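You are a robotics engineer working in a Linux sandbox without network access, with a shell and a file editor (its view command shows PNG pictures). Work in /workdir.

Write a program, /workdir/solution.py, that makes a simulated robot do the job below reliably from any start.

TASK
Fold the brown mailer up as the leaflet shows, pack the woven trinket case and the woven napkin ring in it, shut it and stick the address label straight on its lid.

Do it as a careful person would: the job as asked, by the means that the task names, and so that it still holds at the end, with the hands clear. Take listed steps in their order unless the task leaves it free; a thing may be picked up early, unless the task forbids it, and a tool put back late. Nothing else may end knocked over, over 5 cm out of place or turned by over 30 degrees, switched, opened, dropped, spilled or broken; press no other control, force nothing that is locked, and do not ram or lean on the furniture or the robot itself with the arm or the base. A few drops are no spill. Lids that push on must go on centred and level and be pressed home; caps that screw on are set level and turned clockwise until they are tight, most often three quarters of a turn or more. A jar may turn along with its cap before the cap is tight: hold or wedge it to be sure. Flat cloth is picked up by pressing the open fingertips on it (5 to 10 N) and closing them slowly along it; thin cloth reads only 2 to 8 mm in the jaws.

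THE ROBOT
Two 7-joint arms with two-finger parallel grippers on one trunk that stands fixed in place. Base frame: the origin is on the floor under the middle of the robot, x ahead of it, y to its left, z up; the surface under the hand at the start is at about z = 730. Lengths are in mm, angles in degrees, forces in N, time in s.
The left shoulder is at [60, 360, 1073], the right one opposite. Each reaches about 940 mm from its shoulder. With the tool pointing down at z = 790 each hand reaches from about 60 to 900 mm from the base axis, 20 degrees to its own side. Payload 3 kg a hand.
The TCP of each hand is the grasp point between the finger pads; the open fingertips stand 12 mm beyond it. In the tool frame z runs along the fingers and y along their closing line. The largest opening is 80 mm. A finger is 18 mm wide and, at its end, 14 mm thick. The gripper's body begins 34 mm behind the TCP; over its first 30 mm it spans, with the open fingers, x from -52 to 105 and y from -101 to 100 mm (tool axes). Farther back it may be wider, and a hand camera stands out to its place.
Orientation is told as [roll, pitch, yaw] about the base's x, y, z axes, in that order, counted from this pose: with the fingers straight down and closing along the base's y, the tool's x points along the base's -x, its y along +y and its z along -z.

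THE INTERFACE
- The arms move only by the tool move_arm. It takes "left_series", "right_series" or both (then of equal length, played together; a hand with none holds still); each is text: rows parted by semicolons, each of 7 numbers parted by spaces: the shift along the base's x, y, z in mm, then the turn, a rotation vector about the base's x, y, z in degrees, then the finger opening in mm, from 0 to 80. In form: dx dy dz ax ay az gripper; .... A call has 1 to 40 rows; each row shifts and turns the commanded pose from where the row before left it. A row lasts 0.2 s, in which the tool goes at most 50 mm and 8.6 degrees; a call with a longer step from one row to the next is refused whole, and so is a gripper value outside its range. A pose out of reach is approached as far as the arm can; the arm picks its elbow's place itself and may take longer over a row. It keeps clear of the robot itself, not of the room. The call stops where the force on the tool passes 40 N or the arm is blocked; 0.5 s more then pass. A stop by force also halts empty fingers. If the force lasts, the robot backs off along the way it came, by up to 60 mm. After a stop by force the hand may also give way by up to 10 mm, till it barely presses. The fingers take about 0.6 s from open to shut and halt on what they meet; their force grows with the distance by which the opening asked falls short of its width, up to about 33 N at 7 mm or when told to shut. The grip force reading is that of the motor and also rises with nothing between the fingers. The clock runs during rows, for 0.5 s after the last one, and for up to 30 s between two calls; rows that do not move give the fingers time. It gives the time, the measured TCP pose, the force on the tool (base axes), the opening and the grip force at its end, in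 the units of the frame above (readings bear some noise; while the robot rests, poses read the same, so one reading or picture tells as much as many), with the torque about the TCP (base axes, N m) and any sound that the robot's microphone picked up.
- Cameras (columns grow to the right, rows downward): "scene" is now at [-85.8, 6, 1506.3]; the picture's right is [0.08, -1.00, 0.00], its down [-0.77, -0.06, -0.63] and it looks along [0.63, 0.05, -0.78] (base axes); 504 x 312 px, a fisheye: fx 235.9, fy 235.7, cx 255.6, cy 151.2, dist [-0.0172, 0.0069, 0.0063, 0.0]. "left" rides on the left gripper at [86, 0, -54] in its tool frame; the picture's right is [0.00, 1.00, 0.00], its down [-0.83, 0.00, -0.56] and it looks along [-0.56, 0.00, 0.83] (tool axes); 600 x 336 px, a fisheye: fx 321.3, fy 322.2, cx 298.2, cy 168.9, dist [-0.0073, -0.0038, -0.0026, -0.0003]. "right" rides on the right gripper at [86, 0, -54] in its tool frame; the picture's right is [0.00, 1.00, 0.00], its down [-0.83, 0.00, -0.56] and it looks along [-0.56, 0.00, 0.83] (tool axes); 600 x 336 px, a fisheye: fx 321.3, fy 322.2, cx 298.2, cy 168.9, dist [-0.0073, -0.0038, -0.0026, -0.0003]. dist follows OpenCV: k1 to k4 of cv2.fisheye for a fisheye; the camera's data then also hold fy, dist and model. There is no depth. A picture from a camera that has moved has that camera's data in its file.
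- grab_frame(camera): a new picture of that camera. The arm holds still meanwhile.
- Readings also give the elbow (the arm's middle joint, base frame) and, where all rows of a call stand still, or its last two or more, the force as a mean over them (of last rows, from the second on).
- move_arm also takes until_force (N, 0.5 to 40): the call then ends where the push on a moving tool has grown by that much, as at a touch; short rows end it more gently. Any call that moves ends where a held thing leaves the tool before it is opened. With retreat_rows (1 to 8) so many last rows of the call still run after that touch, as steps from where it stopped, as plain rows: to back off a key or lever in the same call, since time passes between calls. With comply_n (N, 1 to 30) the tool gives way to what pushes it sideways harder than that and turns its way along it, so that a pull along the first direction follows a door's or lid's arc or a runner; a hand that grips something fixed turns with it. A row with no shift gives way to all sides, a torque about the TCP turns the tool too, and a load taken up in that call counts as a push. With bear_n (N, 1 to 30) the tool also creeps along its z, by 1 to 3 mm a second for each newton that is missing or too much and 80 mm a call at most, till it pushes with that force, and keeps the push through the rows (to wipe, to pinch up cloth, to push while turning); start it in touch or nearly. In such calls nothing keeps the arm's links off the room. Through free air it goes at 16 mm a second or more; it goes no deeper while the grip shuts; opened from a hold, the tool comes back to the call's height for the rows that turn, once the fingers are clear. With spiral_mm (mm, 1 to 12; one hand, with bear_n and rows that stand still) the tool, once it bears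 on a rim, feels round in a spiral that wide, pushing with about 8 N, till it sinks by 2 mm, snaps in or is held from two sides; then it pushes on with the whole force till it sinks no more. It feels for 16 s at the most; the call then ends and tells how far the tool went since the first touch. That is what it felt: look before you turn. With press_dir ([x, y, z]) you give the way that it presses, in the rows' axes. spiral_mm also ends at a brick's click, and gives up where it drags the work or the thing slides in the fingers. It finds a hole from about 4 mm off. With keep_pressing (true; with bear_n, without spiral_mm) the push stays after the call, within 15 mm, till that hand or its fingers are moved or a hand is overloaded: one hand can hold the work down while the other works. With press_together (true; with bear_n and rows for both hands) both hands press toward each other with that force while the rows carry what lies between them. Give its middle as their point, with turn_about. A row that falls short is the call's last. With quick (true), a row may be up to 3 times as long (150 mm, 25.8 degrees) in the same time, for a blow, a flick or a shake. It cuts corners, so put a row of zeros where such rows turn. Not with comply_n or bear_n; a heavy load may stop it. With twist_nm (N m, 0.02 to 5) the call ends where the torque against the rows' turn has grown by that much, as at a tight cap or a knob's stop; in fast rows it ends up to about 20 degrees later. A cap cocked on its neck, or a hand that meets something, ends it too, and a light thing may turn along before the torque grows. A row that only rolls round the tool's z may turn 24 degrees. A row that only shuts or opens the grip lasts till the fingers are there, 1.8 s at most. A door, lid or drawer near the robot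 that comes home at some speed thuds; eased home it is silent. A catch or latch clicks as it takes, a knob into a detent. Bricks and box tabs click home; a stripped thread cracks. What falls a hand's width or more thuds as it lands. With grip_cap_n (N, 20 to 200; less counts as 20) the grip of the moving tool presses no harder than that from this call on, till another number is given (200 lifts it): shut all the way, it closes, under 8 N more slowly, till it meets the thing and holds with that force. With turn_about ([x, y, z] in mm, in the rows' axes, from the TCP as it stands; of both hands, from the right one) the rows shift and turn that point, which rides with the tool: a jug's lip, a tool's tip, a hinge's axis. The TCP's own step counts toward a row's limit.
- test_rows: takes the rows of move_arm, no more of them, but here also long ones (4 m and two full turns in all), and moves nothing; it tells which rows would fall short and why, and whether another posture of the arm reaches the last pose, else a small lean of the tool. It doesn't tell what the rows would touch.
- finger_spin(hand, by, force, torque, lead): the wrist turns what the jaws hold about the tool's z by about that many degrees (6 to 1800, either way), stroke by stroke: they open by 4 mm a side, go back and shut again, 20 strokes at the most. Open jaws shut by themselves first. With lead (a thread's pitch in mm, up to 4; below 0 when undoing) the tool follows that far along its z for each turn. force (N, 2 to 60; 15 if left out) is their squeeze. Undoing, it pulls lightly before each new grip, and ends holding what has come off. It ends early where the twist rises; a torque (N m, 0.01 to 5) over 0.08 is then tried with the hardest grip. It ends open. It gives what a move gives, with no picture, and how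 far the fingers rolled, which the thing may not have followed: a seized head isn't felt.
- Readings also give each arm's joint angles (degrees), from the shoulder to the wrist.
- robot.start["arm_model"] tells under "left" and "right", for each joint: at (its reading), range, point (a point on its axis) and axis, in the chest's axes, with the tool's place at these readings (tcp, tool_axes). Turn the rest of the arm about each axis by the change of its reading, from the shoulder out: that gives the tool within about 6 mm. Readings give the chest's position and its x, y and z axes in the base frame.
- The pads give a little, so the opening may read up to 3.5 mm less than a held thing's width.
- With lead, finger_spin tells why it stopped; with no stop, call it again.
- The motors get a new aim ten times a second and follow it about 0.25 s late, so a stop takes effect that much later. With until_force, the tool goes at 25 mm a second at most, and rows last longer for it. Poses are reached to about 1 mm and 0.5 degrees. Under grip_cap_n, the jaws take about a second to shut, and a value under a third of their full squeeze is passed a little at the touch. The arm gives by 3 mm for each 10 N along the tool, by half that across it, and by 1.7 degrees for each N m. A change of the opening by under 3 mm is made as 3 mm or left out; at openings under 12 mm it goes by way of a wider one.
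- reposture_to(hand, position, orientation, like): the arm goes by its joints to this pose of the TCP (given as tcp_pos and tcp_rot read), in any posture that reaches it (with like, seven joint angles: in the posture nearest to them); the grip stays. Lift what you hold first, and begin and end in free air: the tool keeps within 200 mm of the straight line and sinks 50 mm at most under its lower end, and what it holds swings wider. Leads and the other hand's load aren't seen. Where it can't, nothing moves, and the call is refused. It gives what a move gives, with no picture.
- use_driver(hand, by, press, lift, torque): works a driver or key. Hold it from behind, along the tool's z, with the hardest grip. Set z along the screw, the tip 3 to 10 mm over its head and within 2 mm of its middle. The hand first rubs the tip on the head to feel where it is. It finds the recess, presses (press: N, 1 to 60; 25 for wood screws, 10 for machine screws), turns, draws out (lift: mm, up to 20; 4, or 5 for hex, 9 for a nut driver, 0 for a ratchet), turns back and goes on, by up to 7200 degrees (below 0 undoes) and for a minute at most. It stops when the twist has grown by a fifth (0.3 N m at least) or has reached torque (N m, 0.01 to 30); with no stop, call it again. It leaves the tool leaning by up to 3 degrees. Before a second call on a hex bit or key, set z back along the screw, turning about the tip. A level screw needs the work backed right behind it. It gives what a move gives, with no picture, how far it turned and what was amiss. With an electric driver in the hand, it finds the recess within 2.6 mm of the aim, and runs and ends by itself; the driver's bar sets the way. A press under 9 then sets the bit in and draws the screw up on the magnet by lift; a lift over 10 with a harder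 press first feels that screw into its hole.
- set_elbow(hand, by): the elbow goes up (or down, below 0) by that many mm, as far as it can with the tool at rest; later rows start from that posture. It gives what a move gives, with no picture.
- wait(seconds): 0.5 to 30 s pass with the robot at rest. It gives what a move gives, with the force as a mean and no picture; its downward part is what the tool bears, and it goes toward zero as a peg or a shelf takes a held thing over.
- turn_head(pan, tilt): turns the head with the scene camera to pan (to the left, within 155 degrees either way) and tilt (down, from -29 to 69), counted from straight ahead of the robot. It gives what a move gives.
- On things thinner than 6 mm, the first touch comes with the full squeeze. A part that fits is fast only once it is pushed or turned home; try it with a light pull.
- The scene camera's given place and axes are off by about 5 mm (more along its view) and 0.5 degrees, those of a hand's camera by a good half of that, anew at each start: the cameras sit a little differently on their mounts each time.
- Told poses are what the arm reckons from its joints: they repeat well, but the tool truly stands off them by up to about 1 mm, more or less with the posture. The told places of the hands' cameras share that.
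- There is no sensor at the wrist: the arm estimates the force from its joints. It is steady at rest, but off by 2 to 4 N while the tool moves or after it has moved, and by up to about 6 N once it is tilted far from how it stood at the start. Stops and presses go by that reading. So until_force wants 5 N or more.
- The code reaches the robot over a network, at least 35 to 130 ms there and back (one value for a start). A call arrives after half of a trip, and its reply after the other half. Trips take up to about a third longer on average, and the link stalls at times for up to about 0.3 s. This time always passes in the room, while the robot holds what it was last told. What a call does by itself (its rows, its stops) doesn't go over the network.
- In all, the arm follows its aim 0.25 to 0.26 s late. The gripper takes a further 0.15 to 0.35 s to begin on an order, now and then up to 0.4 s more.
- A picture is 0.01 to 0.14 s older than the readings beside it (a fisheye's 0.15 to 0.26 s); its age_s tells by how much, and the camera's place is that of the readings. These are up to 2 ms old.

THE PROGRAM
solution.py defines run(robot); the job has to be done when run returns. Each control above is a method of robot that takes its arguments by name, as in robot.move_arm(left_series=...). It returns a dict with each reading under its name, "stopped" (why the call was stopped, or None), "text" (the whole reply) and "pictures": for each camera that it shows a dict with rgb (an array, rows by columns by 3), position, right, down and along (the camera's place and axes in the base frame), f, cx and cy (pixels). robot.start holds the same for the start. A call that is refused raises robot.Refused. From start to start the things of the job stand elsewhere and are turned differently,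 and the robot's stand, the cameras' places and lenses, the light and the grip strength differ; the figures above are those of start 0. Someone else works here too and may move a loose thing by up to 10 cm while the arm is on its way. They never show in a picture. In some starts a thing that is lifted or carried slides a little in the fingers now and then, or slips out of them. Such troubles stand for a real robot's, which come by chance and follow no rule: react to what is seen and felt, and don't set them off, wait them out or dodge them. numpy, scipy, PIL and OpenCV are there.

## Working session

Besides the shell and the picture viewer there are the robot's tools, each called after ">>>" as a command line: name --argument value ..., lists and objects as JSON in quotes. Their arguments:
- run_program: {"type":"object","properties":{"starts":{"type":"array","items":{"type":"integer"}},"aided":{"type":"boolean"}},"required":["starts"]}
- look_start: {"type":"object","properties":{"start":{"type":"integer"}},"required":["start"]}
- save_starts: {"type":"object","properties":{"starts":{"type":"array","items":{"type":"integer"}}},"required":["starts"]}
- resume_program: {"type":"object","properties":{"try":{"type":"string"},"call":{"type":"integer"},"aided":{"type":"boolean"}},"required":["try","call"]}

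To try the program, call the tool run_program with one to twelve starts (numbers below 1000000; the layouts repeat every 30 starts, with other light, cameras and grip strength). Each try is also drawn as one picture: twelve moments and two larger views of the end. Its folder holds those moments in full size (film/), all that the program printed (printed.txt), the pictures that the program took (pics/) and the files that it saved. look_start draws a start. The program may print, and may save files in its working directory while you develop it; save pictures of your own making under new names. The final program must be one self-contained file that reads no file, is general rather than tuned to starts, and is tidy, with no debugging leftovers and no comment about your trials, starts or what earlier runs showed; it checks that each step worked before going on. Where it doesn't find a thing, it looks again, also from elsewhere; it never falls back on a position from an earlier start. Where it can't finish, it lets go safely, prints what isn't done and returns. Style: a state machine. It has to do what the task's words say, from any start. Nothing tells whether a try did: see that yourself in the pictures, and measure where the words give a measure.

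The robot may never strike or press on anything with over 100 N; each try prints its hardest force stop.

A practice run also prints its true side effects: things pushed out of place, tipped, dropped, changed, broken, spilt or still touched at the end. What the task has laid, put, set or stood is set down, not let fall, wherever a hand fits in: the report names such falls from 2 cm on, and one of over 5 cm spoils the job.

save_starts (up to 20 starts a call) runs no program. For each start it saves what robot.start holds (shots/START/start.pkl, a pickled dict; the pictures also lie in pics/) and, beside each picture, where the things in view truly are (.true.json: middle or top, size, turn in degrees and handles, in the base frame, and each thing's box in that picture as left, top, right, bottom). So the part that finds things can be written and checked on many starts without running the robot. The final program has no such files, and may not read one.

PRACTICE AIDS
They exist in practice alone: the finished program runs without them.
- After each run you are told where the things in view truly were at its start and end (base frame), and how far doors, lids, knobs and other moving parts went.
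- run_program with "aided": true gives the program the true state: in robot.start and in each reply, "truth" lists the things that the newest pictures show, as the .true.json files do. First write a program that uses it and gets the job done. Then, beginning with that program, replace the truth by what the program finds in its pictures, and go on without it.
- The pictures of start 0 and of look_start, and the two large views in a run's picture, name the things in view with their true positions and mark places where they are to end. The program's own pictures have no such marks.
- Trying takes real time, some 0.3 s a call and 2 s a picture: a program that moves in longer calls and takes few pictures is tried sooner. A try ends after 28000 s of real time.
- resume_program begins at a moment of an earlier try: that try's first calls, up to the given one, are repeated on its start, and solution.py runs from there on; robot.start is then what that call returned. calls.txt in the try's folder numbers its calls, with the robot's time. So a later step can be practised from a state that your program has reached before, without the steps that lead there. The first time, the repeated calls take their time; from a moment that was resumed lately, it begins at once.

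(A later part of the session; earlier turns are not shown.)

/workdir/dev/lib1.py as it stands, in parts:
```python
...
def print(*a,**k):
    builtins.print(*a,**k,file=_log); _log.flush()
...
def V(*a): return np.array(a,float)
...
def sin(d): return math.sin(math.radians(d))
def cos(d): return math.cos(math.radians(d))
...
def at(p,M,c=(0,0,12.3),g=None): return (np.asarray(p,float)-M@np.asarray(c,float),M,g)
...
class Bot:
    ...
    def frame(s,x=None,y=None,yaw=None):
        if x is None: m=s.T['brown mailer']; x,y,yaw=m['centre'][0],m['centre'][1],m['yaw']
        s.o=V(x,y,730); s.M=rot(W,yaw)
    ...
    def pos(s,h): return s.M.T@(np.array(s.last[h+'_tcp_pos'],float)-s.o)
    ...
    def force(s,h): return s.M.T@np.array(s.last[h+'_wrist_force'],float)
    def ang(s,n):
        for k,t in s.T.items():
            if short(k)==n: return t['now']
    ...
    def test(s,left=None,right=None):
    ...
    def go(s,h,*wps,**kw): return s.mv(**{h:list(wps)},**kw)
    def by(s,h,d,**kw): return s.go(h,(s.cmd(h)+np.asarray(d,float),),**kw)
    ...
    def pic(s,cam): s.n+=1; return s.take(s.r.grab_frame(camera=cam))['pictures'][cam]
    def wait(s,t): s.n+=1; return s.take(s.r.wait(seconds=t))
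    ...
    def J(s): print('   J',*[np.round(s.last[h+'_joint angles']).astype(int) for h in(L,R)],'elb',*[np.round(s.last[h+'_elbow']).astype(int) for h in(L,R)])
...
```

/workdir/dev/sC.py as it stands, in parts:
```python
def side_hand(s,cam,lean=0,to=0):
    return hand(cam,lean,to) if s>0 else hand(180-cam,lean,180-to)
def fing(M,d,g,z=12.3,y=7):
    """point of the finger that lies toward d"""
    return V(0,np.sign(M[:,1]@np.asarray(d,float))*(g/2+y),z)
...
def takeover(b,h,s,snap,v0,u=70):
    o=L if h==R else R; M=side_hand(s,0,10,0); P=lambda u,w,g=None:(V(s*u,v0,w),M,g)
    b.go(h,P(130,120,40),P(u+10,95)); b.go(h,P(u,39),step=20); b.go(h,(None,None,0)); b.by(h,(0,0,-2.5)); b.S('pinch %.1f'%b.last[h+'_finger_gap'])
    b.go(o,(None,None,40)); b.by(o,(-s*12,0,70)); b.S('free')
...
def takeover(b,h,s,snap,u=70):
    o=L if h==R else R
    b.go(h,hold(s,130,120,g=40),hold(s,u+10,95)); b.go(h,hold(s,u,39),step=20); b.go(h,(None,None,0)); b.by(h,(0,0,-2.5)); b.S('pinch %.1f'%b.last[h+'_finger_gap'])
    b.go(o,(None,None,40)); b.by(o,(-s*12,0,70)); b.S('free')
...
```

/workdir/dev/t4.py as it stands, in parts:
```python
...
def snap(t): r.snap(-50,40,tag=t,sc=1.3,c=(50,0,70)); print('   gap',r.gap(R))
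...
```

```bash
cd /workdir; ./dev/L 230
```

```text
17:58:43
== 041_start0
   !! ['stopped in row 6 (left hand): the held thing left the tool; the commanded pose is now the measured one'] [ 21.2  31.4  12.3 130.  -18.4  19.9  49.1]
1 g9.5 gap 9.7 2.3 [-90.8  -9.2  30.8] [-0.3  2.   0.1] [90.0, 69.6, 110.1, 80.5, 85.2] tab 86.6 2.7
2 press gap 10.1 4.5 [-90.6  -8.2  26.9] [-5.7 -5.6 29. ] [89.8, 75.6, 103.5, 81.1, 85.0] tab 85.8 2.0
   !! ['heard: click'] [ 22.1  32.1  11.4 129.7 -19.   19.   49.7]
3 press gap 10.4 4.9 [-90.4  -8.   26.4] [-5.2 -4.9 27.4] [89.6, 80.3, 98.9, 81.8, 85.2] tab 85.8 1.5
4 more gap 10.4 5.6 [-90.4  -7.7  26.2] [-4.7 -4.4 26. ] [89.5, 84.3, 94.9, 82.5, 85.8] tab 85.7 1.0
5 open gap 29.5 0.1 [-89.1  -8.6  25.6] [-0.8  2.6 10.6] [90.4, 88.3, 90.9, 88.2, 86.3] tab 85.7 0.5
6 t170 up l[-90.8 -11.4  90.3] F[-1  2 -1] r[ 69.1 -53.9  38.4] F[0 0 1] | 491 -38 732 -90 0  front=86 LbackEar=89 LfrontEar=89 Linner=91 Louter=90 Ltop=88 RbackEar=85 RfrontEar=89
11 t178 pinch 2.9 l[-71.2 -54.9  28.9] F[-2  1  5] r[ 68.8 -54.2  38.2] F[0 1 0] | 491 -37 732 -90 0  back=88 front=86 LbackEar=89 LfrontEar=89 Linner=91 Louter=90 Ltop=88 RbackEar=85 RfrontEar=89
13 t181 free l[-71.2 -54.8  29. ] F[1 2 4] r[ 80.6 -54.3 107.9] F[0 0 0] | 491 -37 732 -90 0  back=88 front=86 LbackEar=89 LfrontEar=89 Linner=91 Louter=90 Ltop=88 RbackEar=85 RfrontEar=89
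15 t184 lift l[-77.2 -54.2  32.2] F[ 2 -1  2] r[243.9 -14.4  18.8] F[-1 -2  1] | 492 -34 746 -89 9  back=88 front=86 LbackEar=89 LfrontEar=89 Linner=91 Louter=90 Ltop=88
16 t186 under l[-77.4 -54.1  32.2] F[2 0 1] r[216.5 -14.5  19.4] F[ 1 -2  2] | 492 -34 746 -89 9  back=88 front=86 LbackEar=89 LfrontEar=89 Linner=91 Louter=90 Ltop=88 RfrontEar=89
17 t188 down l[-72.4 -54.3  28.8] F[-4  2  5] r[216.8 -14.6  19.3] F[ 2 -2  2] | 492 -36 732 -89 0  back=88 front=86 LbackEar=89 LfrontEar=89 Linner=91 Louter=90 Ltop=88 RbackEar=85 RfrontEar=89 Rinner=3.7 Router=7.6 Rtop=4.3
18 t192 up l[-72.2 -54.4  28.8] F[-3 -1  9] r[114.1 -14.6 103.1] F[ 2 -1  2] | 492 -36 732 -89 0  front=86 LbackEar=89 LfrontEar=89 Linner=91 Louter=90 Ltop=88 RbackEar=88 RfrontEar=89 Rinner=8 Router=73 Rtop=20
20 t197 turned l[-71.3 -54.3  29.2] F[0 0 5] r[230.6  -9.6  62.3] F[ 4 -1  3] | 492 -37 732 -89 0  back=88 front=86 LbackEar=89 LfrontEar=89 Linner=91 Louter=90 Ltop=88 RfrontEar=89 Rinner=5.3 Router=30 Rtop=14
21 t200 vert l[-71.4 -54.3  29.3] F[-1  0  6] r[140.1  -9.8 106.7] F[ 3 -1  0] | 492 -37 732 -89 0  front=87 LbackEar=89 LfrontEar=89 Linner=91 Louter=90 Ltop=88 RbackEar=88 RfrontEar=89 Rinner=7.1 Router=72 Rtop=28
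22 t201 r1 l[-71.5 -54.2  29.3] F[-3 -1  6] r[100.2  -9.4 104.1] F[ 4 -1  1] | 492 -36 732 -89 0  front=87 LbackEar=89 LfrontEar=89 Linner=91 Louter=90 Ltop=88 RbackEar=90 RfrontEar=90 Rinner=10 Router=90 Rtop=36
23 t203 r2 l[-71.6 -54.3  29.2] F[1 0 4] r[ 86.5 -10.3  76.3] F[2 0 4] | 492 -36 732 -89 0  front=86 LbackEar=89 LfrontEar=89 Linner=91 Louter=90 Ltop=88 RbackEar=90 RfrontEar=90 Rinner=13 Router=90 Rtop=74
24 t205 r3 l[-71.4 -54.4  29.2] F[-2 -1  5] r[82.3 -9.6 47.8] F[1 1 5] | 492 -36 731 -89 0  front=86 LbackEar=89 LfrontEar=89 Linner=91 Louter=90 Ltop=88 RbackEar=89 RfrontEar=89 Rinner=26 Router=89 Rtop=98
25 t206 r4 l[-71.2 -54.6  29.1] F[ 0 -1  5] r[84.3 -9.9 34. ] F[-2  0  4] | 491 -37 732 -90 0  front=86 LbackEar=89 LfrontEar=89 Linner=91 Louter=90 Ltop=88 RbackEar=89 RfrontEar=89 Rinner=55 Router=89 Rtop=98
26 t207 r5 l[-69.8 -54.6  29.1] F[3 0 3] r[ 84.2 -10.3  33.3] F[-6 -2  5] | 491 -39 731 -90 0  front=86 LbackEar=89 LfrontEar=89 Linner=91 Louter=90 Ltop=88 RbackEar=89 RfrontEar=89 Rinner=63 Router=89 Rtop=98
   J [ 18  31  16 138 -31   4 -29] [ 23  27   5 138  -7  15  34] elb [ 274  269 1302] [ 255 -269 1319]
27 open gap 32.4 0.8 [85.9 -9.9 28.1] [-1.6 -1.6  3.2] [89.0, 98.0, 62.1, 88.4, 86.4] tab 66.8 3.3
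28 prefold gap 32.4 0.7 [84.9 -9.5 25.5] [ 2.8 -9.9 29.5] [89.1, 97.8, 62.5, 88.5, 86.4] tab 67.0 3.2
29 22 gap 23.4 5.7 [ 83.7 -10.   26. ] [-8.  -2.5 11.2] [88.9, 90.8, 72.4, 88.5, 86.5] tab 69.7 3.1
30 g9.5 gap 21.2 32.8 [85.6 -9.8 26.3] [-8.4 -8.3 19.9] [88.8, 86.7, 78.4, 88.5, 86.4] tab 71.6 3.1
31 press gap 20.5 32.9 [86.1 -9.6 26.5] [ -7.2 -10.3  25.4] [88.8, 85.1, 80.9, 88.5, 86.2] tab 72.5 3.0
32 press gap 20.2 33.0 [86.  -9.8 26.4] [ -6.2 -11.3  28.1] [88.8, 84.5, 81.8, 88.5, 86.2] tab 72.8 3.0
33 press gap 20.2 33.3 [86.1 -9.7 26.5] [-7.7 -9.2 29.8] [88.8, 84.0, 82.5, 88.5, 86.1] tab 73.0 3.0
35 g10.0 gap 18.4 30.5 [88.2 -9.9 27. ] [-13.5  -9.   27.3] [88.9, 80.0, 88.6, 88.5, 86.1] tab 75.1 3.0
36 press gap 18.0 29.7 [88.2 -9.7 27.1] [-12.2  -9.2  28.4] [88.9, 79.4, 89.4, 88.5, 86.1] tab 75.4 3.0
37 press gap 18.0 29.3 [88.3 -9.6 27.2] [-10.8  -7.1  29.9] [88.9, 79.1, 90.0, 88.5, 86.1] tab 75.7 3.0
38 press gap 17.6 27.8 [88.4 -9.6 27.2] [-10.   -8.3  25.8] [88.9, 78.7, 90.5, 88.5, 86.1] tab 75.8 3.0
40 g9.0 gap 12.2 15.6 [ 90.8 -10.   27.9] [-7.8 -6.9 28.6] [89.6, 70.7, 105.2, 88.5, 86.1] tab 82.7 2.8
41 press gap 12.2 15.8 [90.8 -9.6 27.9] [-6.6 -9.6 26.5] [89.6, 70.6, 105.3, 88.5, 86.1] tab 82.7 2.8
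42 press gap 12.2 15.4 [91.1 -9.  27.8] [ -5.7 -10.3  29.3] [89.6, 70.6, 105.4, 88.5, 86.1] tab 82.8 2.8
43 press gap 11.9 15.0 [91.2 -8.8 27.8] [-6.3 -7.2 27.4] [89.6, 70.6, 105.4, 88.5, 86.1] tab 82.8 2.8
45 more gap 17.6 0.0 [90.6 -9.4 28. ] [-6.  -2.8 24.6] [89.6, 71.2, 106.3, 88.5, 86.1] tab 84.3 2.6
46 open gap 29.5 0.1 [ 90.3 -10.   28.1] [-4.1 -0.1 17.9] [89.7, 70.6, 108.0, 88.5, 86.1] tab 85.5 2.6
47 t248 up l[-70.7 -54.8  29. ] F[0 1 6] r[ 93.9 -13.3  90.6] F[ 1 -1  2] | 491 -38 732 -90 0  front=86 LbackEar=89 LfrontEar=89 Linner=91 Louter=90 Ltop=88 RbackEar=90 RfrontEar=90 Rinner=109 Router=90 Rtop=70
aborted
```

```bash
cd /workdir/dev; cat > e37.py <<'E'
def main(b):
    b.frame(491.5,-37,-90); no=lambda t:0
    b.g[L]=0; b.g[R]=38; h=R; s=1
    M=side_hand(s,-90)
    def P(w,g,u=89.9,v=-10): return at((s*u,v,w),M,g=g)
    n='R'
    def S(t):
        a=[b.ang(k) for k in(n+'outer',n+'top',n+'inner','back','front')]
        tab=93.3+57*cos(a[0])+6.8*cos(a[0]+a[1])+58.1*cos(sum(a[:3])); z=1.4+57*sin(a[0])+6.8*sin(a[0]+a[1])+58.1*sin(sum(a[:3]))
        print(b.n,t,'gap %.1f %.1f'%(b.last[h+'_finger_gap'],b.last[h+'_grasp_force']),b.pos(h),b.force(h),a,'tab %.1f %.1f'%(tab,z),b.T['brown mailer']['centre'])
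        return 'click' in b.last['text']
    MODE=0
    if MODE==0:
        b.go(R,*[P(19,0,86)]*5); S('shut')
        for k in range(3):
            g=b.last['right_finger_gap']
            b.go(R,*[P(19+i*0.5,0,94.7-g/2+1) for i in range(6)]); S('up')
    else:
        b.go(R,*[P(18,24,86)]*3); S('24')
        b.go(R,*[P(18,20,88)]*3); S('20')
        for u in(91,94,97,100,103,100,96,92,88): 
            b.go(R,*[P(18,20,u)]*2); S('u%d'%u)
    b.go(R,*[P(19,18)]*3); S('18')
    b.go(R,*[P(19,9.5)]*5); S('9.5')
    for k in range(3):
        b.go(h,*[(None,)]*8,bear_n=28)
        if S('press'): break
    b.go(h,P(19,9.5),*[P(19,30)]*3); S('open')
    b.by(h,(0,0,70)); b.S('up')
E
cat lib1.py sB.py sC.py e37.py > ../solution.py
```

```text
(no output)
```

>>> resume_program --try "041_start0" --call 96 --aided true

```text
start 0: the program ran to its end; ended at 221 s after 9 calls; force stops 0; side effects: order box front is still touched; order box left inner is still touched; picture: runs/042_start0/film.png
truly, at the start (base frame, mm): brown mailer middle [410.0, -30.0, 731.0], turned -84.0 degrees; woven trinket case middle [421.0, 275.0, 741.0], turned -167.0 degrees; brown mailer inside top [414.0, -30.0, 733.0], turned -84.0 degrees; woven napkin ring middle [534.0, 216.0, 740.0], turned 26.0 degrees; address label middle [689.0, -242.0, 805.0], turned -92.0 degrees; label feeder middle [732.0, -243.0, 767.0], turned -92.0 degrees; brown mailer right lid wing middle [578.0, -116.0, 731.0], turned to 0.0 degrees (shut 90.0, open 0.0); brown mailer right back ear middle [499.0, -134.0, 731.0], turned to 0.0 degrees (shut 90.0, open 0.0); brown mailer right inner wall middle [429.0, -214.0, 731.0], turned to -0.0 degrees (shut 90.0, open 0.0);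 brown mailer right wall top middle [425.0, -183.0, 731.0], turned to -0.0 degrees (shut 90.0, open 0.0); brown mailer right outer wall middle [422.0, -152.0, 731.0], turned to -0.0 degrees (shut 90.0, open 0.0); brown mailer lid middle [567.0, -14.0, 731.0], turned to -0.0 degrees (shut 90.0, open 0.0); brown mailer tuck flap middle [642.0, -6.0, 731.0], turned to -0.0 degrees (shut 90.0, open 0.0); brown mailer back wall middle [489.0, -22.0, 731.0], turned to -0.0 degrees (shut 90.0, open 0.0); brown mailer right front ear middle [343.0, -150.0, 731.0], turned to -0.0 degrees (shut 90.0, open 0.0); brown mailer left lid wing middle [557.0, 88.0, 731.0], turned to 0.0 degrees (shut 90.0, open 0.0)
truly, at the end (base frame, mm): brown mailer middle [491.0, -37.0, 733.0], turned -89.0 degrees; woven trinket case middle [421.0, 275.0, 741.0], turned -167.0 degrees; brown mailer inside top [495.0, -37.0, 734.0], turned -89.0 degrees; woven napkin ring middle [520.0, 206.0, 740.0], turned 21.0 degrees; brown mailer left front ear middle [460.0, 52.0, 760.0], turned to 89.4 degrees (shut 90.0, open 0.0); brown mailer right wall top middle [491.0, -128.0, 790.0], turned to 91.9 degrees (shut 90.0, open 0.0); brown mailer left inner wall middle [490.0, 49.0, 762.0], turned to 91.2 degrees (shut 90.0, open 0.0); brown mailer left outer wall middle [490.0, 56.0, 761.0], turned to 89.5 degrees (shut 90.0, open 0.0); brown mailer right inner wall middle [492.0, -124.0, 762.0], turned to 87.4 degrees (shut 90.0, open 0.0); brown mailer right outer wall middle [492.0, -131.0, 761.0], turned to 89.5 degrees (shut 90.0, open 0.0); brown mailer left wall top middle [489.0, 53.0, 790.0], turned to 88.1 degrees (shut 90.0, open 0.0); brown mailer right front ear middle [462.0, -128.0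, 760.0], turned to 89.4 degrees (shut 90.0, open 0.0); brown mailer right lid wing middle [543.0, -140.0, 841.0], turned to -0.4 degrees (shut 90.0, open 0.0); brown mailer front wall middle [438.0, -38.0, 760.0], turned to 87.8 degrees (shut 90.0, open 0.0); brown mailer right back ear middle [521.0, -127.0, 761.0], turned to 89.4 degrees (shut 90.0, open 0.0); brown mailer left back ear middle [519.0, 53.0, 761.0], turned to 89.4 degrees (shut 90.0, open 0.0)
truly, parts that move: brown mailer right lid wing turns from 90 (shut) to 0 (open) degrees: 0 at the start, -0.7 to 0 on the way, -0.4 at the end; brown mailer right back ear turns from 90 (shut) to 0 (open) degrees: 0 at the start, 0 to 90 on the way, 89.4 at the end; brown mailer right inner wall turns from 90 (shut) to 0 (open) degrees: -0 at the start, -0 to 111.2 on the way, 87.4 at the end; brown mailer right wall top turns from 90 (shut) to 0 (open) degrees: -0 at the start, -0 to 98.2 on the way, 91.9 at the end; brown mailer right outer wall turns from 90 (shut) to 0 (open) degrees: -0 at the start, -0 to 90.4 on the way, 89.5 at the end; brown mailer lid turns from 90 (shut) to 0 (open) degrees: -0 at the start, -0 to 0.7 on the way, 0.6 at the end; brown mailer tuck flap turns from 90 (shut) to 0 (open) degrees: -0 at the start, -0 to -0 on the way, -0 at the end; brown mailer back wall turns from 90 (shut) to 0 (open) degrees: -0 at the start, -0 to 88.4 on the way, 88.4 at the end
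```

```bash
cd /workdir; ./dev/L 200; sed -i 's/MODE=0/MODE=1/' solution.py
```

```text
18:04:25
== 042_start0
1 shut gap 9.0 32.4 [88.6 -8.9 34.3] [ 5.  -1.1  9.1] [90.4, 68.8, 111.2, None, 86.4] tab 87.0 2.7 [492.0, -36.0, 731.0]
2 up gap 9.0 33.0 [90.2 -9.3 34.4] [-3.4 -1.6  3.7] [90.0, 69.2, 110.9, None, 86.4] tab 87.0 2.7 [491.0, -37.0, 731.0]
3 up gap 9.0 33.1 [90.3 -9.4 34.4] [-3.5 -1.7  3.7] [90.0, 69.2, 110.9, None, 86.4] tab 87.0 2.7 [491.0, -37.0, 731.0]
4 up gap 9.0 33.1 [90.3 -9.4 34.4] [-3.6 -1.5  3.5] [90.0, 69.2, 110.9, None, 86.4] tab 87.0 2.7 [491.0, -37.0, 731.0]
5 18 gap 18.4 0.6 [90.1 -9.6 31.6] [-0.  -1.2  2.9] [89.4, 72.5, 101.1, None, 86.4] tab 80.4 2.8 [491.0, -37.0, 731.0]
   !! ['stopped in row 2 (right hand): the held thing left the tool; the commanded pose is now the measured one'] [ 24.   26.8   3.7 138.4  -7.8  14.9  34.9]
6 9.5 gap 9.4 2.0 [90.4 -9.7 31.3] [-0.3  0.2  1.7] [89.8, 74.6, 105.6, None, 86.4] tab 86.9 2.1 [491.0, -37.0, 732.0]
   !! ['heard: click'] [ 24.6  27.8   3.  138.1  -8.2  13.8  35.2]
7 press gap 10.1 2.4 [90.2 -8.7 25.8] [ 4.4 -8.  26.9] [89.6, 91.8, 88.4, None, 86.8] tab 86.7 0.1 [491.0, -37.0, 732.0]
8 open gap 29.5 0.0 [89.8 -8.5 25.9] [ 1.4 -0.8 12.4] [89.5, 91.9, 87.4, None, 87.2] tab 85.8 0.1 [491.0, -37.0, 731.0]
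9 t221 up l[-69.2 -54.4  29.1] F[-2  1 -2] r[ 90.3 -11.1  91.1] F[ 1 -1  0] | 491 -37 733 -89 1  front=88 LbackEar=89 LfrontEar=89 Linner=91 Louter=90 Ltop=88 RbackEar=89 RfrontEar=89 Rinner=87 Router
```

>>> resume_program --try "041_start0" --call 96 --aided true

```text
start 0: the program ran to its end; ended at 231 s after 18 calls; force stops 0; side effects: order box front is still touched; picture: runs/043_start0/film.png
truly, at the start (base frame, mm): brown mailer middle [410.0, -30.0, 731.0], turned -84.0 degrees; woven trinket case middle [421.0, 275.0, 741.0], turned -167.0 degrees; brown mailer inside top [414.0, -30.0, 733.0], turned -84.0 degrees; woven napkin ring middle [534.0, 216.0, 740.0], turned 26.0 degrees; address label middle [689.0, -242.0, 805.0], turned -92.0 degrees; label feeder middle [732.0, -243.0, 767.0], turned -92.0 degrees; brown mailer right lid wing middle [578.0, -116.0, 731.0], turned to 0.0 degrees (shut 90.0, open 0.0); brown mailer right back ear middle [499.0, -134.0, 731.0], turned to 0.0 degrees (shut 90.0, open 0.0); brown mailer right inner wall middle [429.0, -214.0, 731.0], turned to -0.0 degrees (shut 90.0, open 0.0); brown mailer right wall top middle [425.0, -183.0, 731.0], turned to -0.0 degrees (shut 90.0, open 0.0); brown mailer right outer wall middle [422.0, -152.0, 731.0], turned to -0.0 degrees (shut 90.0, open 0.0); brown mailer lid middle [567.0, -14.0, 731.0], turned to -0.0 degrees (shut 90.0, open 0.0); brown mailer tuck flap middle [642.0, -6.0, 731.0], turned to -0.0 degrees (shut 90.0, open 0.0); brown mailer back wall middle [489.0, -22.0, 731.0], turned to -0.0 degrees (shut 90.0, open 0.0); brown mailer right front ear middle [343.0, -150.0, 731.0], turned to -0.0 degrees (shut 90.0, open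 0.0); brown mailer left lid wing middle [557.0, 88.0, 731.0], turned to 0.0 degrees (shut 90.0, open 0.0)
truly, at the end (base frame, mm): brown mailer middle [491.0, -39.0, 732.0], turned -90.0 degrees; woven trinket case middle [421.0, 275.0, 741.0], turned -167.0 degrees; brown mailer inside top [495.0, -39.0, 734.0], turned -90.0 degrees; brown mailer left front ear middle [460.0, 51.0, 760.0], turned to 89.4 degrees (shut 90.0, open 0.0); brown mailer right inner wall middle [492.0, -138.0, 789.0], turned to 63.8 degrees (shut 90.0, open 0.0); brown mailer left inner wall middle [491.0, 47.0, 761.0], turned to 91.2 degrees (shut 90.0, open 0.0); brown mailer right wall top middle [492.0, -167.0, 781.0], turned to 53.8 degrees (shut 90.0, open 0.0); brown mailer left outer wall middle [491.0, 55.0, 761.0], turned to 89.5 degrees (shut 90.0, open 0.0); brown mailer right front ear middle [461.0, -130.0, 761.0], turned to 87.9 degrees (shut 90.0, open 0.0); brown mailer left wall top middle [491.0, 51.0, 789.0], turned to 88.1 degrees (shut 90.0, open 0.0); brown mailer right lid wing middle [545.0, -141.0, 840.0], turned to -0.4 degrees (shut 90.0, open 0.0); brown mailer front wall middle [438.0, -39.0, 760.0], turned to 86.6 degrees (shut 90.0, open 0.0); brown mailer right outer wall middle [492.0, -150.0, 755.0], turned to 51.7 degrees (shut 90.0, open 0.0); brown mailer left back ear middle [520.0, 51.0, 760.0], turned to 89.4 degrees (shut 90.0, open 0.0); brown mailer lid middle [544.0, -38.0, 839.0], turned to 0.5 degrees (shut 90.0, open 0.0); brown mailer back wall middle [543.0, -39.0, 761.0], turned to 88.5 degrees (shut 90.0, open 0.0)
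truly, parts that move: brown mailer right lid wing turns from 90 (shut) to 0 (open) degrees: 0 at the start, -0.4 to 0 on the way, -0.4 at the end; brown mailer right back ear turns from 90 (shut) to 0 (open) degrees: 0 at the start, 0 to 0 on the way, 0 at the end; brown mailer right inner wall turns from 90 (shut) to 0 (open) degrees: -0 at the start, -0 to 108.5 on the way, 63.8 at the end; brown mailer right wall top turns from 90 (shut) to 0 (open) degrees: -0 at the start, -0 to 98.1 on the way, 53.8 at the end; brown mailer right outer wall turns from 90 (shut) to 0 (open) degrees: -0 at the start, -0 to 90.5 on the way, 51.7 at the end; brown mailer lid turns from 90 (shut) to 0 (open) degrees: -0 at the start, -0 to 0.6 on the way, 0.5 at the end; brown mailer tuck flap turns from 90 (shut) to 0 (open) degrees: -0 at the start, -0 to -0 on the way, -0 at the end; brown mailer back wall turns from 90 (shut) to 0 (open) degrees: -0 at the start, -0 to 88.5 on the way, 88.5 at the end
```

```bash
cd /workdir; ./dev/L 200
```

```text
18:06:57
== 043_start0
1 24 gap 24.8 1.4 [84.9 -9.9 31.5] [-2.3 -1.1  5.7] [89.0, 98.1, 62.3, 88.5, 86.4] tab 67.1 3.2 [491.0, -38.0, 731.0]
2 20 gap 22.0 11.4 [85.8 -9.8 31.5] [-4.9 -2.5  7. ] [88.9, 92.6, 69.7, 88.5, 86.4] tab 68.9 3.2 [491.0, -39.0, 731.0]
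   !! ['stopped in row 2 (right hand): the held thing left the tool; the commanded pose is now the measured one'] [ 23.   26.6   4.6 138.7  -7.3  14.4  33.9]
3 u91 gap 20.5 0.7 [89.9 -9.5 32.3] [-0.2 -0.3  0.8] [88.9, 76.5, 92.6, 88.5, 86.3] tab 75.7 3.3 [491.0, -39.0, 732.0]
4 u94 gap 20.9 3.0 [92.5 -9.7 31.9] [-5.4 -0.4  2.8] [89.0, 77.4, 92.5, 88.5, 86.3] tab 76.5 3.0 [491.0, -41.0, 731.0]
5 u97 gap 21.2 4.1 [94.2 -9.7 31.5] [-7.8 -2.   2.5] [89.0, 77.3, 92.7, 88.5, 86.3] tab 76.6 3.0 [491.0, -42.0, 731.0]
6 u100 gap 21.6 4.6 [ 96.3 -10.5  31.7] [-12.   -0.8   2.5] [89.1, 75.3, 96.1, 88.5, 86.3] tab 78.1 2.9 [491.0, -43.0, 731.0]
7 u103 gap 22.0 4.8 [ 98.8 -10.5  31.8] [-11.8  -2.5   3. ] [89.4, 72.2, 101.7, 88.5, 86.3] tab 80.7 2.8 [491.0, -44.0, 731.0]
8 u100 gap 21.2 3.9 [ 97.6 -10.1  31.7] [-7.7 -2.1  3.4] [89.4, 71.9, 102.2, 88.5, 86.3] tab 80.9 2.9 [491.0, -42.0, 731.0]
9 u96 gap 20.9 1.7 [95.6 -9.9 31.5] [-3.4 -2.3  3.3] [89.4, 71.9, 102.2, 88.5, 86.3] tab 80.9 2.9 [491.0, -41.0, 731.0]
10 u92 gap 20.2 0.8 [ 92.2 -10.   30. ] [ 0.7 -1.6  1.9] [89.3, 72.7, 100.4, 88.5, 86.3] tab 79.8 2.9 [491.0, -39.0, 731.0]
11 u88 gap 20.2 0.8 [ 88.5 -10.3  30.3] [ 1.7 -0.4  0.7] [88.9, 75.2, 92.6, 88.5, 86.3] tab 74.5 3.7 [491.0, -39.0, 732.0]
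12 18 gap 17.6 0.8 [ 89.8 -10.1  31.1] [-0.9 -1.2 -0.3] [89.0, 76.8, 93.6, 88.5, 86.3] tab 77.0 3.0 [491.0, -40.0, 732.0]
13 9.5 gap 10.4 2.7 [90.9 -9.6 31.3] [ 2.6 -0.1  1.6] [89.9, 70.2, 108.5, 88.5, 86.4] tab 85.6 2.6 [491.0, -38.0, 731.0]
14 press gap 10.8 4.4 [90.5 -8.7 27.8] [ 8.  -6.9 28.5] [89.8, 70.4, 107.9, 88.5, 86.4] tab 85.2 2.6 [491.0, -38.0, 731.0]
15 press gap 10.8 4.4 [90.5 -8.7 27.8] [ 8.  -7.1 29. ] [89.8, 70.4, 107.8, 88.5, 86.4] tab 85.1 2.6 [491.0, -38.0, 731.0]
16 press gap 10.8 4.4 [90.5 -8.7 27.8] [ 7.9 -7.  29.1] [89.8, 70.4, 107.8, 88.5, 86.4] tab 85.1 2.6 [491.0, -38.0, 731.0]
17 open gap 29.5 0.0 [90.1 -8.7 27.9] [ 7.4 -2.3 19.2] [90.5, 69.7, 108.5, 88.5, 86.4] tab 85.1 2.6 [491.0, -38.0, 731.0]
18 t230 up l[-67.9 -54.3  28.9] F[0 0 0] r[ 89.1 -11.8  90.5] F[ 1 -2  0] | 491 -39 732 -90 0  back=88 front=87 LbackEar=89 LfrontEar=89 Linner=91 Louter=90 Ltop=88 RfrontEar=88 Rinner=64 Router=52 Rt
```

```bash
cd /workdir; cat dev/cam.py; cat dev/mont.py; python3 -c "
import cv2,glob
for f in sorted(glob.glob('pics/*.png')): print(f,cv2.imread(f).shape)"; ls runs/003_start0/pics | head -30
```

```text
import numpy as np, cv2, json
def load(f):
    c=json.load(open(f[:-4]+'.json')); c['rgb']=cv2.imread(f)[...,::-1].copy()
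    for k in('position','right','down','along','dist'): c[k]=np.array(c[k],float)
    return c
def project(c,P):
    d=np.asarray(P,float)-c['position']; x=d@c['right'];y=d@c['down'];z=d@c['along']
    r=np.hypot(x,y)+1e-9; th=np.arctan2(r,z); k=c['dist']; t2=th*th
    td=th*(1+t2*(k[0]+t2*(k[1]+t2*(k[2]+t2*k[3]))))
    td=np.where(th>1.35,10,td)
    return np.stack([c['cx']+c['f']*td*x/r,c['cy']+c['fy']*td*y/r],-1)
def ray(c,uv):
    uv=np.asarray(uv,float); x=(uv[...,0]-c['cx'])/c['f'];y=(uv[...,1]-c['cy'])/c['fy']; td=np.hypot(x,y)+1e-12; th=td.copy();k=c['dist']
    for i in range(8):
        t2=th*th; th=td/(1+t2*(k[0]+t2*(k[1]+t2*(k[2]+t2*k[3]))))
    s=np.sin(th)/td
    return (x*s)[...,None]*c['right']+(y*s)[...,None]*c['down']+np.cos(th)[...,None]*c['along']
def onz(c,uv,z):
    d=ray(c,uv); return c['position']+d*((z-c['position'][2])/d[...,2])[...,None]
def rect(c,o,ex,ey,ur,vr,s):
    u=np.arange(ur[0],ur[1],1/s);v=np.arange(vr[1],vr[0],-1/s)
    P=np.asarray(o,float)+u[None,:,None]*np.asarray(ex)+v[:,None,None]*np.asarray(ey)
    m=project(c,P).astype(np.float32)
    return cv2.remap(c['rgb'],m[...,0],m[...,1],cv2.INTER_CUBIC)
def grid(im,ur,vr,s,st=20):
    im=im.copy()
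    for u in range(int(np.ceil(ur[0]/st))*st,int(ur[1]),st):
        x=int((u-ur[0])*s); im[:,x]=im[:,x]*0.7+np.array([0,0,255])*0.3; cv2.putText(im,str(u),(x+1,10),0,0.35,(255,0,0),1)
    for v in range(int(np.ceil(vr[0]/st))*st+st,int(vr[1]),st):
        y=int((vr[1]-v)*s); im[y]=im[y]*0.7+np.array([0,0,255])*0.3; cv2.putText(im,str(v),(1,y-1),0,0.35,(255,0,0),1)
    return im
import sys,cv2,numpy as np,glob,os
# usage: mont.py out scale cols files...
def mont(out,files,scale=1.0,cols=2,flip=True):
    ims=[]
    for f in files:
        im=cv2.imread(f)
        if flip and 'scene' not in f and 'film' not in f: im=im[::-1,::-1].copy()
        im=cv2.resize(im,None,fx=scale,fy=scale,interpolation=cv2.INTER_CUBIC if scale>1 else cv2.INTER_AREA)
        cv2.putText(im,os.path.basename(f)[:-4],(3,14),0,0.5,(0,255,255),1)
        ims.append(im)
    H=max(i.shape[0] for i in ims);W=max(i.shape[1] for i in ims)
    ims=[np.pad(i,((0,H-i.shape[0]),(0,W-i.shape[1]),(0,0))) for i in ims]
    while len(ims)%cols: ims.append(ims[0]*0)
    cv2.imwrite(out,np.vstack([np.hstack(ims[r:r+cols]) for r in range(0,len(ims),cols)]))
if __name__=='__main__': mont(sys.argv[1],sys.argv[4:],float(sys.argv[2]),int(sys.argv[3]))
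pics/a.png (672, 1200, 3)
pics/b.png (1125, 1750, 3)
pics/m0.png (1248, 1512, 3)
pics/m1.png (1248, 1512, 3)
pics/m2.png (1248, 1512, 3)
pics/s0.png (1200, 1380, 3)
000_left.json
000_left.png
000_right.json
000_right.png
000_scene.json
000_scene.png
002_right.json
002_right.png
004_right.json
004_right.png
006_right.json
006_right.png
009_right.json
009_right.png
011_right.json
011_right.png
013_right.json
013_right.png
016_right.json
016_right.png
018_right.json
018_right.png
020_right.json
020_right.png
022_right.json
022_right.png
025_left.json
025_left.png
```

View /workdir/runs/042_start0/film.png

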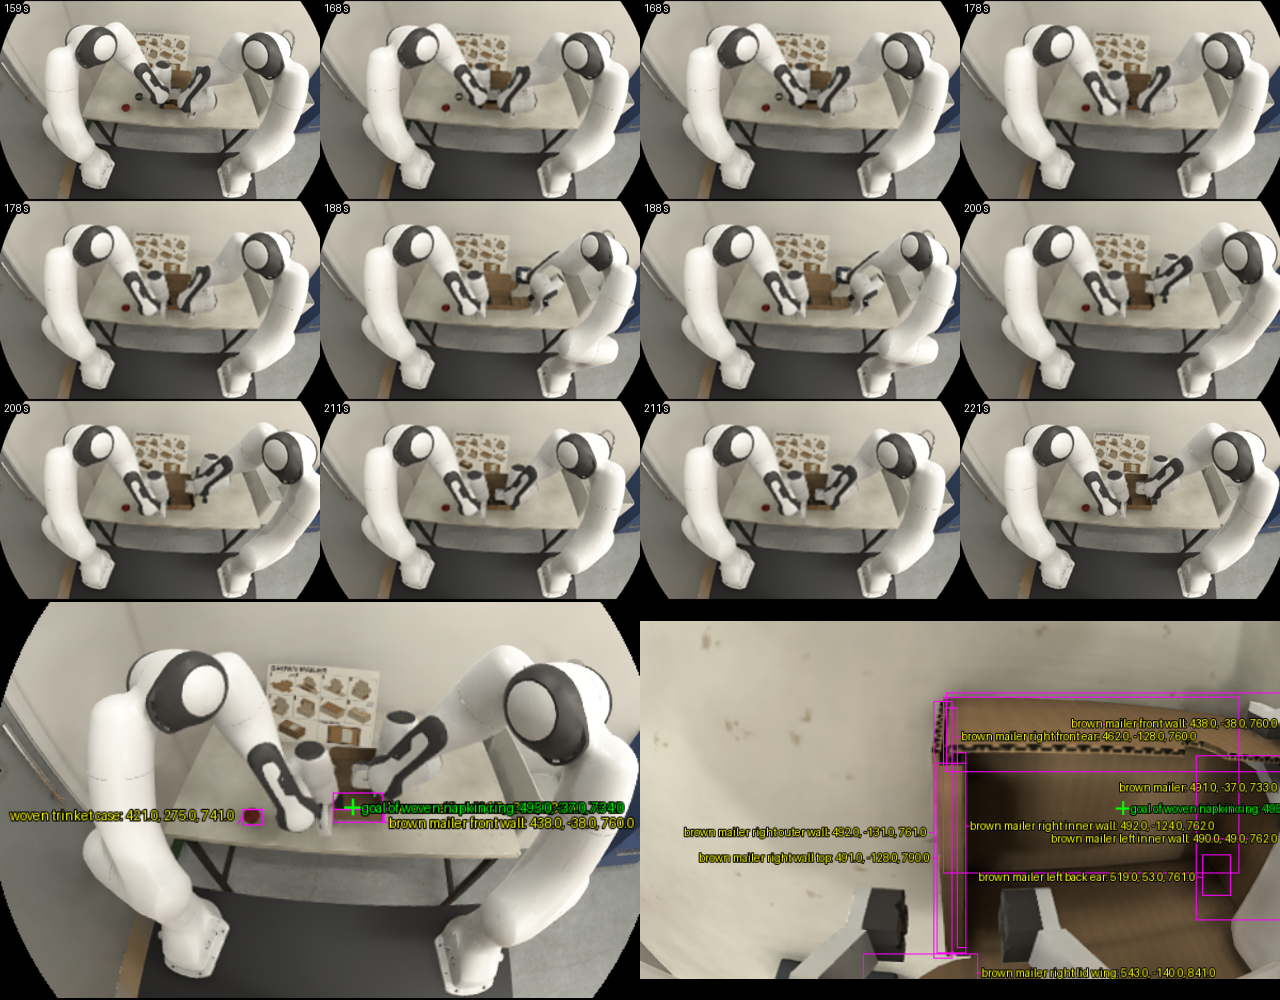

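```bash
cd /workdir; python3 -c "
import cv2
im=cv2.imread('pics/b.png'); cv2.imwrite('/tmp/a.png',cv2.resize(im,None,fx=0.7,fy=0.7,interpolation=cv2.INTER_AREA))"
```

```text
(no output)
```

View /tmp/a.png

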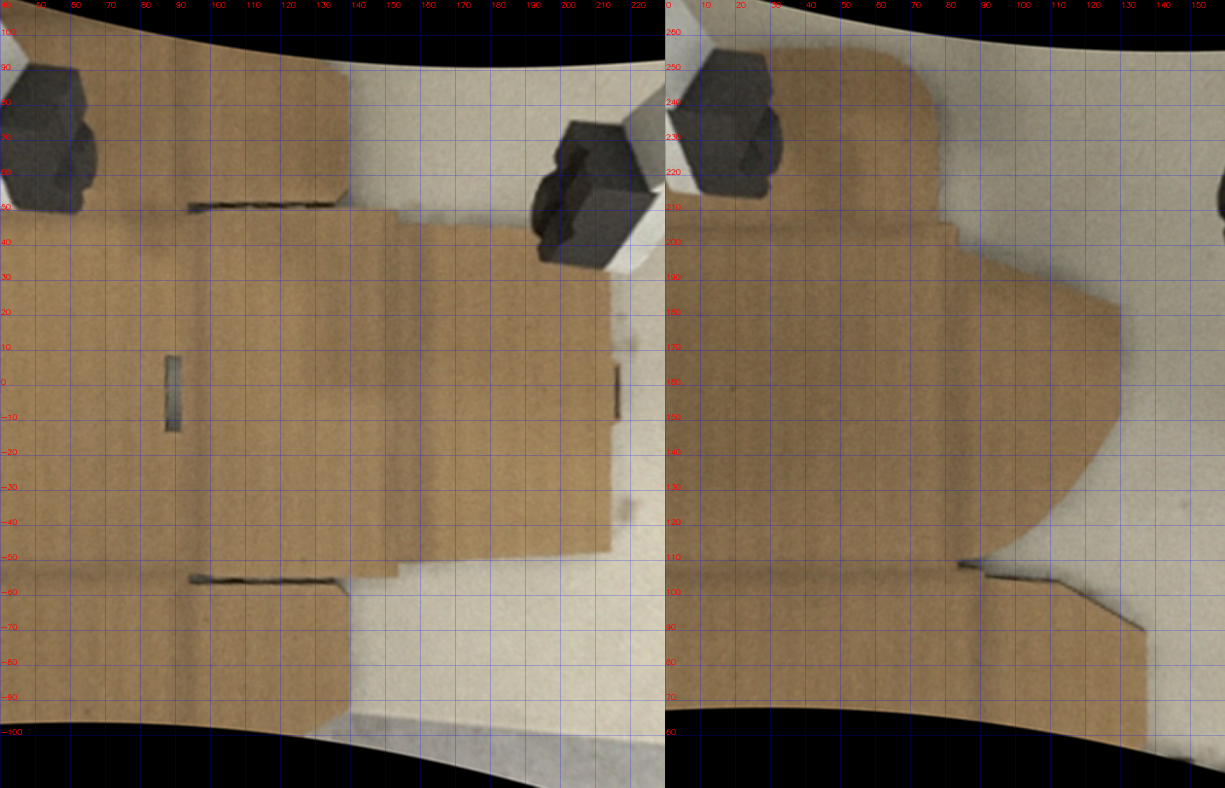

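```bash
cd /workdir/dev; cat > sD.py <<'E'
def wing(b,h,s,snap,vh=54.5,lam=65,g=40):
    m=V(s,1,1); M=side_hand(s,0,lam,0); c=fing(M,-Vv,g)
    P=lambda a,r=34:at(m*V(82+r*cos(a),vh-r*sin(a),np.interp(a,[30,100],[106,118])),M,c,g)
    p=P(-28,38)
    wps=[(p[0]+m*V(70,0,60),side_hand(s,0,30,0),g),(p[0]+m*V(50,0,10),M,g),p]
    print(b.test(**{h:wps+[P(a) for a in(0,50,115)]}))
    b.go(h,*wps); b.S('behind'); b.J(); snap('behind')
    b.go(h,*[P(a) for a in(-15,0,15,30,45)],step=10); b.S('45'); snap('45')
    b.go(h,*[P(a) for a in(60,75,90,105,118)],step=10); b.S('118'); snap('118')
    Q=lambda g,u=58:at(m*V(u,vh-2.5,118),M,g=g)
    b.go(h,*[Q(0)]*5); b.S('pinch %.1f'%b.last[h+'_finger_gap']); snap('pinch')
    b.wait(4)
    b.go(h,*[Q(40)]*3,Q(40,75),Q(40,110),(Q(40,150)[0]+V(0,0,30),),step=15); b.S('out'); snap('out')
    b.go(h,at(m*V(190,0,170),side_hand(s,0,15,0)))
E
cat > e38.py <<'E'
def main(b):
    b.frame(491,-37,-89.5); no=lambda t:0
    b.g[L]=0
    b.by(L,(0,0,-1.5))
    b.by(R,(110,0,40))
    wing(b,R,1,no)
    takeover(b,R,1,no)
    b.by(L,(-100,0,30))
    wing(b,L,-1,no)
    b.pic('scene'); b.S('end')
E
cat lib1.py sB.py sC.py sD.py e38.py > ../solution.py; tail -2 ../runs/042_start0/calls.txt
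```

```text
104 220.0 s move_arm
105 221.0 s move_arm
```

>>> resume_program --try "042_start0" --call 105 --aided true

```text
start 0: the program ran to its end; ended at 270 s after 26 calls; force stops 0; side effects: order box front is still touched; order box right dust is still touched; picture: runs/044_start0/film.png
truly, at the start (base frame, mm): brown mailer middle [410.0, -30.0, 731.0], turned -84.0 degrees; woven trinket case middle [421.0, 275.0, 741.0], turned -167.0 degrees; brown mailer inside top [414.0, -30.0, 733.0], turned -84.0 degrees; woven napkin ring middle [534.0, 216.0, 740.0], turned 26.0 degrees; address label middle [689.0, -242.0, 805.0], turned -92.0 degrees; label feeder middle [732.0, -243.0, 767.0], turned -92.0 degrees; brown mailer right lid wing middle [578.0, -116.0, 731.0], turned to 0.0 degrees (shut 90.0, open 0.0); brown mailer right back ear middle [499.0, -134.0, 731.0], turned to 0.0 degrees (shut 90.0, open 0.0); brown mailer right inner wall middle [429.0, -214.0, 731.0], turned to -0.0 degrees (shut 90.0, open 0.0); brown mailer right wall top middle [425.0, -183.0, 731.0], turned to -0.0 degrees (shut 90.0, open 0.0); brown mailer right outer wall middle [422.0, -152.0, 731.0], turned to -0.0 degrees (shut 90.0, open 0.0); brown mailer lid middle [567.0, -14.0, 731.0], turned to -0.0 degrees (shut 90.0, open 0.0); brown mailer tuck flap middle [642.0, -6.0, 731.0], turned to -0.0 degrees (shut 90.0, open 0.0); brown mailer back wall middle [489.0, -22.0, 731.0], turned to -0.0 degrees (shut 90.0, open 0.0); brown mailer right front ear middle [343.0, -150.0, 731.0], turned to -0.0 degrees (shut 90.0, open 0.0); brown mailer left lid wing middle [557.0, 88.0, 731.0], turned to 0.0 degrees (shut 90.0, open 0.0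)
truly, at the end (base frame, mm): brown mailer middle [490.0, -37.0, 733.0], turned -89.0 degrees; woven trinket case middle [421.0, 275.0, 741.0], turned -167.0 degrees; brown mailer inside top [494.0, -37.0, 734.0], turned -89.0 degrees; woven napkin ring middle [520.0, 206.0, 740.0], turned 21.0 degrees; brown mailer right front ear middle [461.0, -128.0, 760.0], turned to 89.4 degrees (shut 90.0, open 0.0); brown mailer right inner wall middle [491.0, -123.0, 762.0], turned to 87.9 degrees (shut 90.0, open 0.0); brown mailer right outer wall middle [491.0, -131.0, 761.0], turned to 89.5 degrees (shut 90.0, open 0.0); brown mailer right wall top middle [490.0, -127.0, 790.0], turned to 91.4 degrees (shut 90.0, open 0.0); brown mailer front wall middle [437.0, -38.0, 760.0], turned to 87.7 degrees (shut 90.0, open 0.0); brown mailer right lid wing middle [537.0, -100.0, 842.0], turned to 153.3 degrees (shut 90.0, open 0.0); brown mailer back wall middle [542.0, -36.0, 762.0], turned to 88.2 degrees (shut 90.0, open 0.0); brown mailer left lid wing middle [524.0, 41.0, 842.0], turned to 101.1 degrees (shut 90.0, open 0.0); brown mailer lid middle [546.0, -36.0, 841.0], turned to -3.3 degrees (shut 90.0, open 0.0); brown mailer left wall top middle [488.0, 53.0, 790.0], turned to 87.6 degrees (shut 90.0, open 0.0); brown mailer left front ear middle [458.0, 53.0, 760.0], turned to 89.4 degrees (shut 90.0, open 0.0); brown mailer left inner wall middle [488.0, 49.0, 762.0], turned to 91.7 degrees (shut 90.0, open 0.0)
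truly, parts that move: brown mailer right lid wing turns from 90 (shut) to 0 (open) degrees: 0 at the start, 0 to 153.3 on the way, 153.3 at the end; brown mailer right back ear turns from 90 (shut) to 0 (open) degrees: 0 at the start, 0 to 0 on the way, 0 at the end; brown mailer right inner wall turns from 90 (shut) to 0 (open) degrees: -0 at the start, -0 to 111.2 on the way, 87.9 at the end; brown mailer right wall top turns from 90 (shut) to 0 (open) degrees: -0 at the start, -0 to 98 on the way, 91.4 at the end; brown mailer right outer wall turns from 90 (shut) to 0 (open) degrees: -0 at the start, -0 to 90.4 on the way, 89.5 at the end; brown mailer lid turns from 90 (shut) to 0 (open) degrees: -0 at the start, -4.6 to 4.4 on the way, -3.3 at the end; brown mailer tuck flap turns from 90 (shut) to 0 (open) degrees: -0 at the start, -0 to 0.1 on the way, 0.1 at the end; brown mailer back wall turns from 90 (shut) to 0 (open) degrees: -0 at the start, -0 to 90.4 on the way, 88.2 at the end
```

```bash
cd /workdir; sed -i 's/cat $d\/log.txt | cut/cat $d\/log.txt | sed -E "s\/ (L|R)(back|front)Ear=(8[5-9]|90)\/\/g; s\/ (L|R)(inner|outer|top)=(8[5-9]|9[0-4])\/\/g" | cut/' dev/L; ./dev/L 200
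```

```text
18:18:03
== 044_start0
ok
3 t229 behind l[-69.6 -53.3  28.9] F[-1  0  2] r[126.7  99.5 110.2] F[-1 -2  2] | 491 -38 733 -89 2  back=89 front=88
   J [ 17  31  16 138 -31   4 -29] [ -24   36   31  121   68   52 -146] elb [ 274  269 1303] [ 300 -420 1286]
4 t230 45 l[-70.3 -53.6  29.1] F[-4 -2  4] r[119.3  58.2 112.9] F[4 0 0] | 492 -37 736 -89 4  back=90 front=90 lid=4.4
5 t232 118 l[-70.4 -52.3  29.3] F[-2  2  4] r[ 77.9  51.7 122.9] F[ 2 -5  2] | 494 -36 735 -88 2  back=90 front=89 lid=-3.3
6 t234 pinch 5.0 l[-70.4 -52.6  29.3] F[-4  2  5] r[ 70.9  52.2 123.5] F[ 5 -4  2] | 492 -37 734 -89 2  back=89 front=88
8 t242 out l[-69.8 -53.1  29.2] F[-2  1  5] r[161.7  52.4 152.8] F[-4 -2  2] | 492 -37 734 -89 2  back=89 front=89
13 t248 pinch 2.5 l[-69.4 -53.5  29. ] F[1 0 6] r[ 70.5 -53.4  37.7] F[2 0 5] | 491 -38 733 -89 1  back=89 front=87 lid=-3.2
15 t251 free l[-81.7 -53.5  96.9] F[-1  1 -2] r[ 70.  -53.9  37.4] F[ 1 -2  5] | 490 -37 732 -89 1  back=89 front=87 lid=-3.2
ok
17 t255 behind l[-127.    98.9  111.3] F[-3  0 -1] r[ 69.5 -53.9  37.4] F[0 0 4] | 490 -36 733 -89 1  back=89 front=88 lid=-3.2
   J [ -52   73   67  126    7   17 -105] [ 14  25  16 148  -2  -1 -60] elb [ 312  559 1132] [ 254 -287 1325]
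18 t257 45 l[-119.    57.9  113.4] F[-6  4 -4] r[ 70.4 -54.3  37.5] F[ 4 -3  7] | 490 -37 735 -89 3  back=90 front=88 Lwing=42 lid=2.0
19 t258 118 l[-77.   50.7 123. ] F[-4  0 -2] r[ 70.7 -52.7  37.3] F[ 2 -1  6] | 492 -38 734 -90 2  back=88 front=88 Lwing=126 lid=-4.6
20 t260 pinch 5.0 l[-69.9  51.4 123.7] F[-6  0 -1] r[ 71.1 -53.4  37.6] F[2 0 6] | 491 -38 733 -90 2  back=88 front=88 Lwing=172
22 t268 out l[-161.1   51.8  152.8] F[-1 -1 -3] r[ 70.4 -53.5  37.4] F[ 2 -1  5] | 490 -37 733 -89 1  back=88 front=88 Lwing=101 lid=-3.3
24 t270 end l[-193.6   -1.   181.6] F[ 0  1 -1] r[ 70.2 -53.6  37.4] F[ 0 -2  6] | 490 -37 733 -89 1  back=88 front=88 Lwing=101 lid=-3.3 Rwing=153
```

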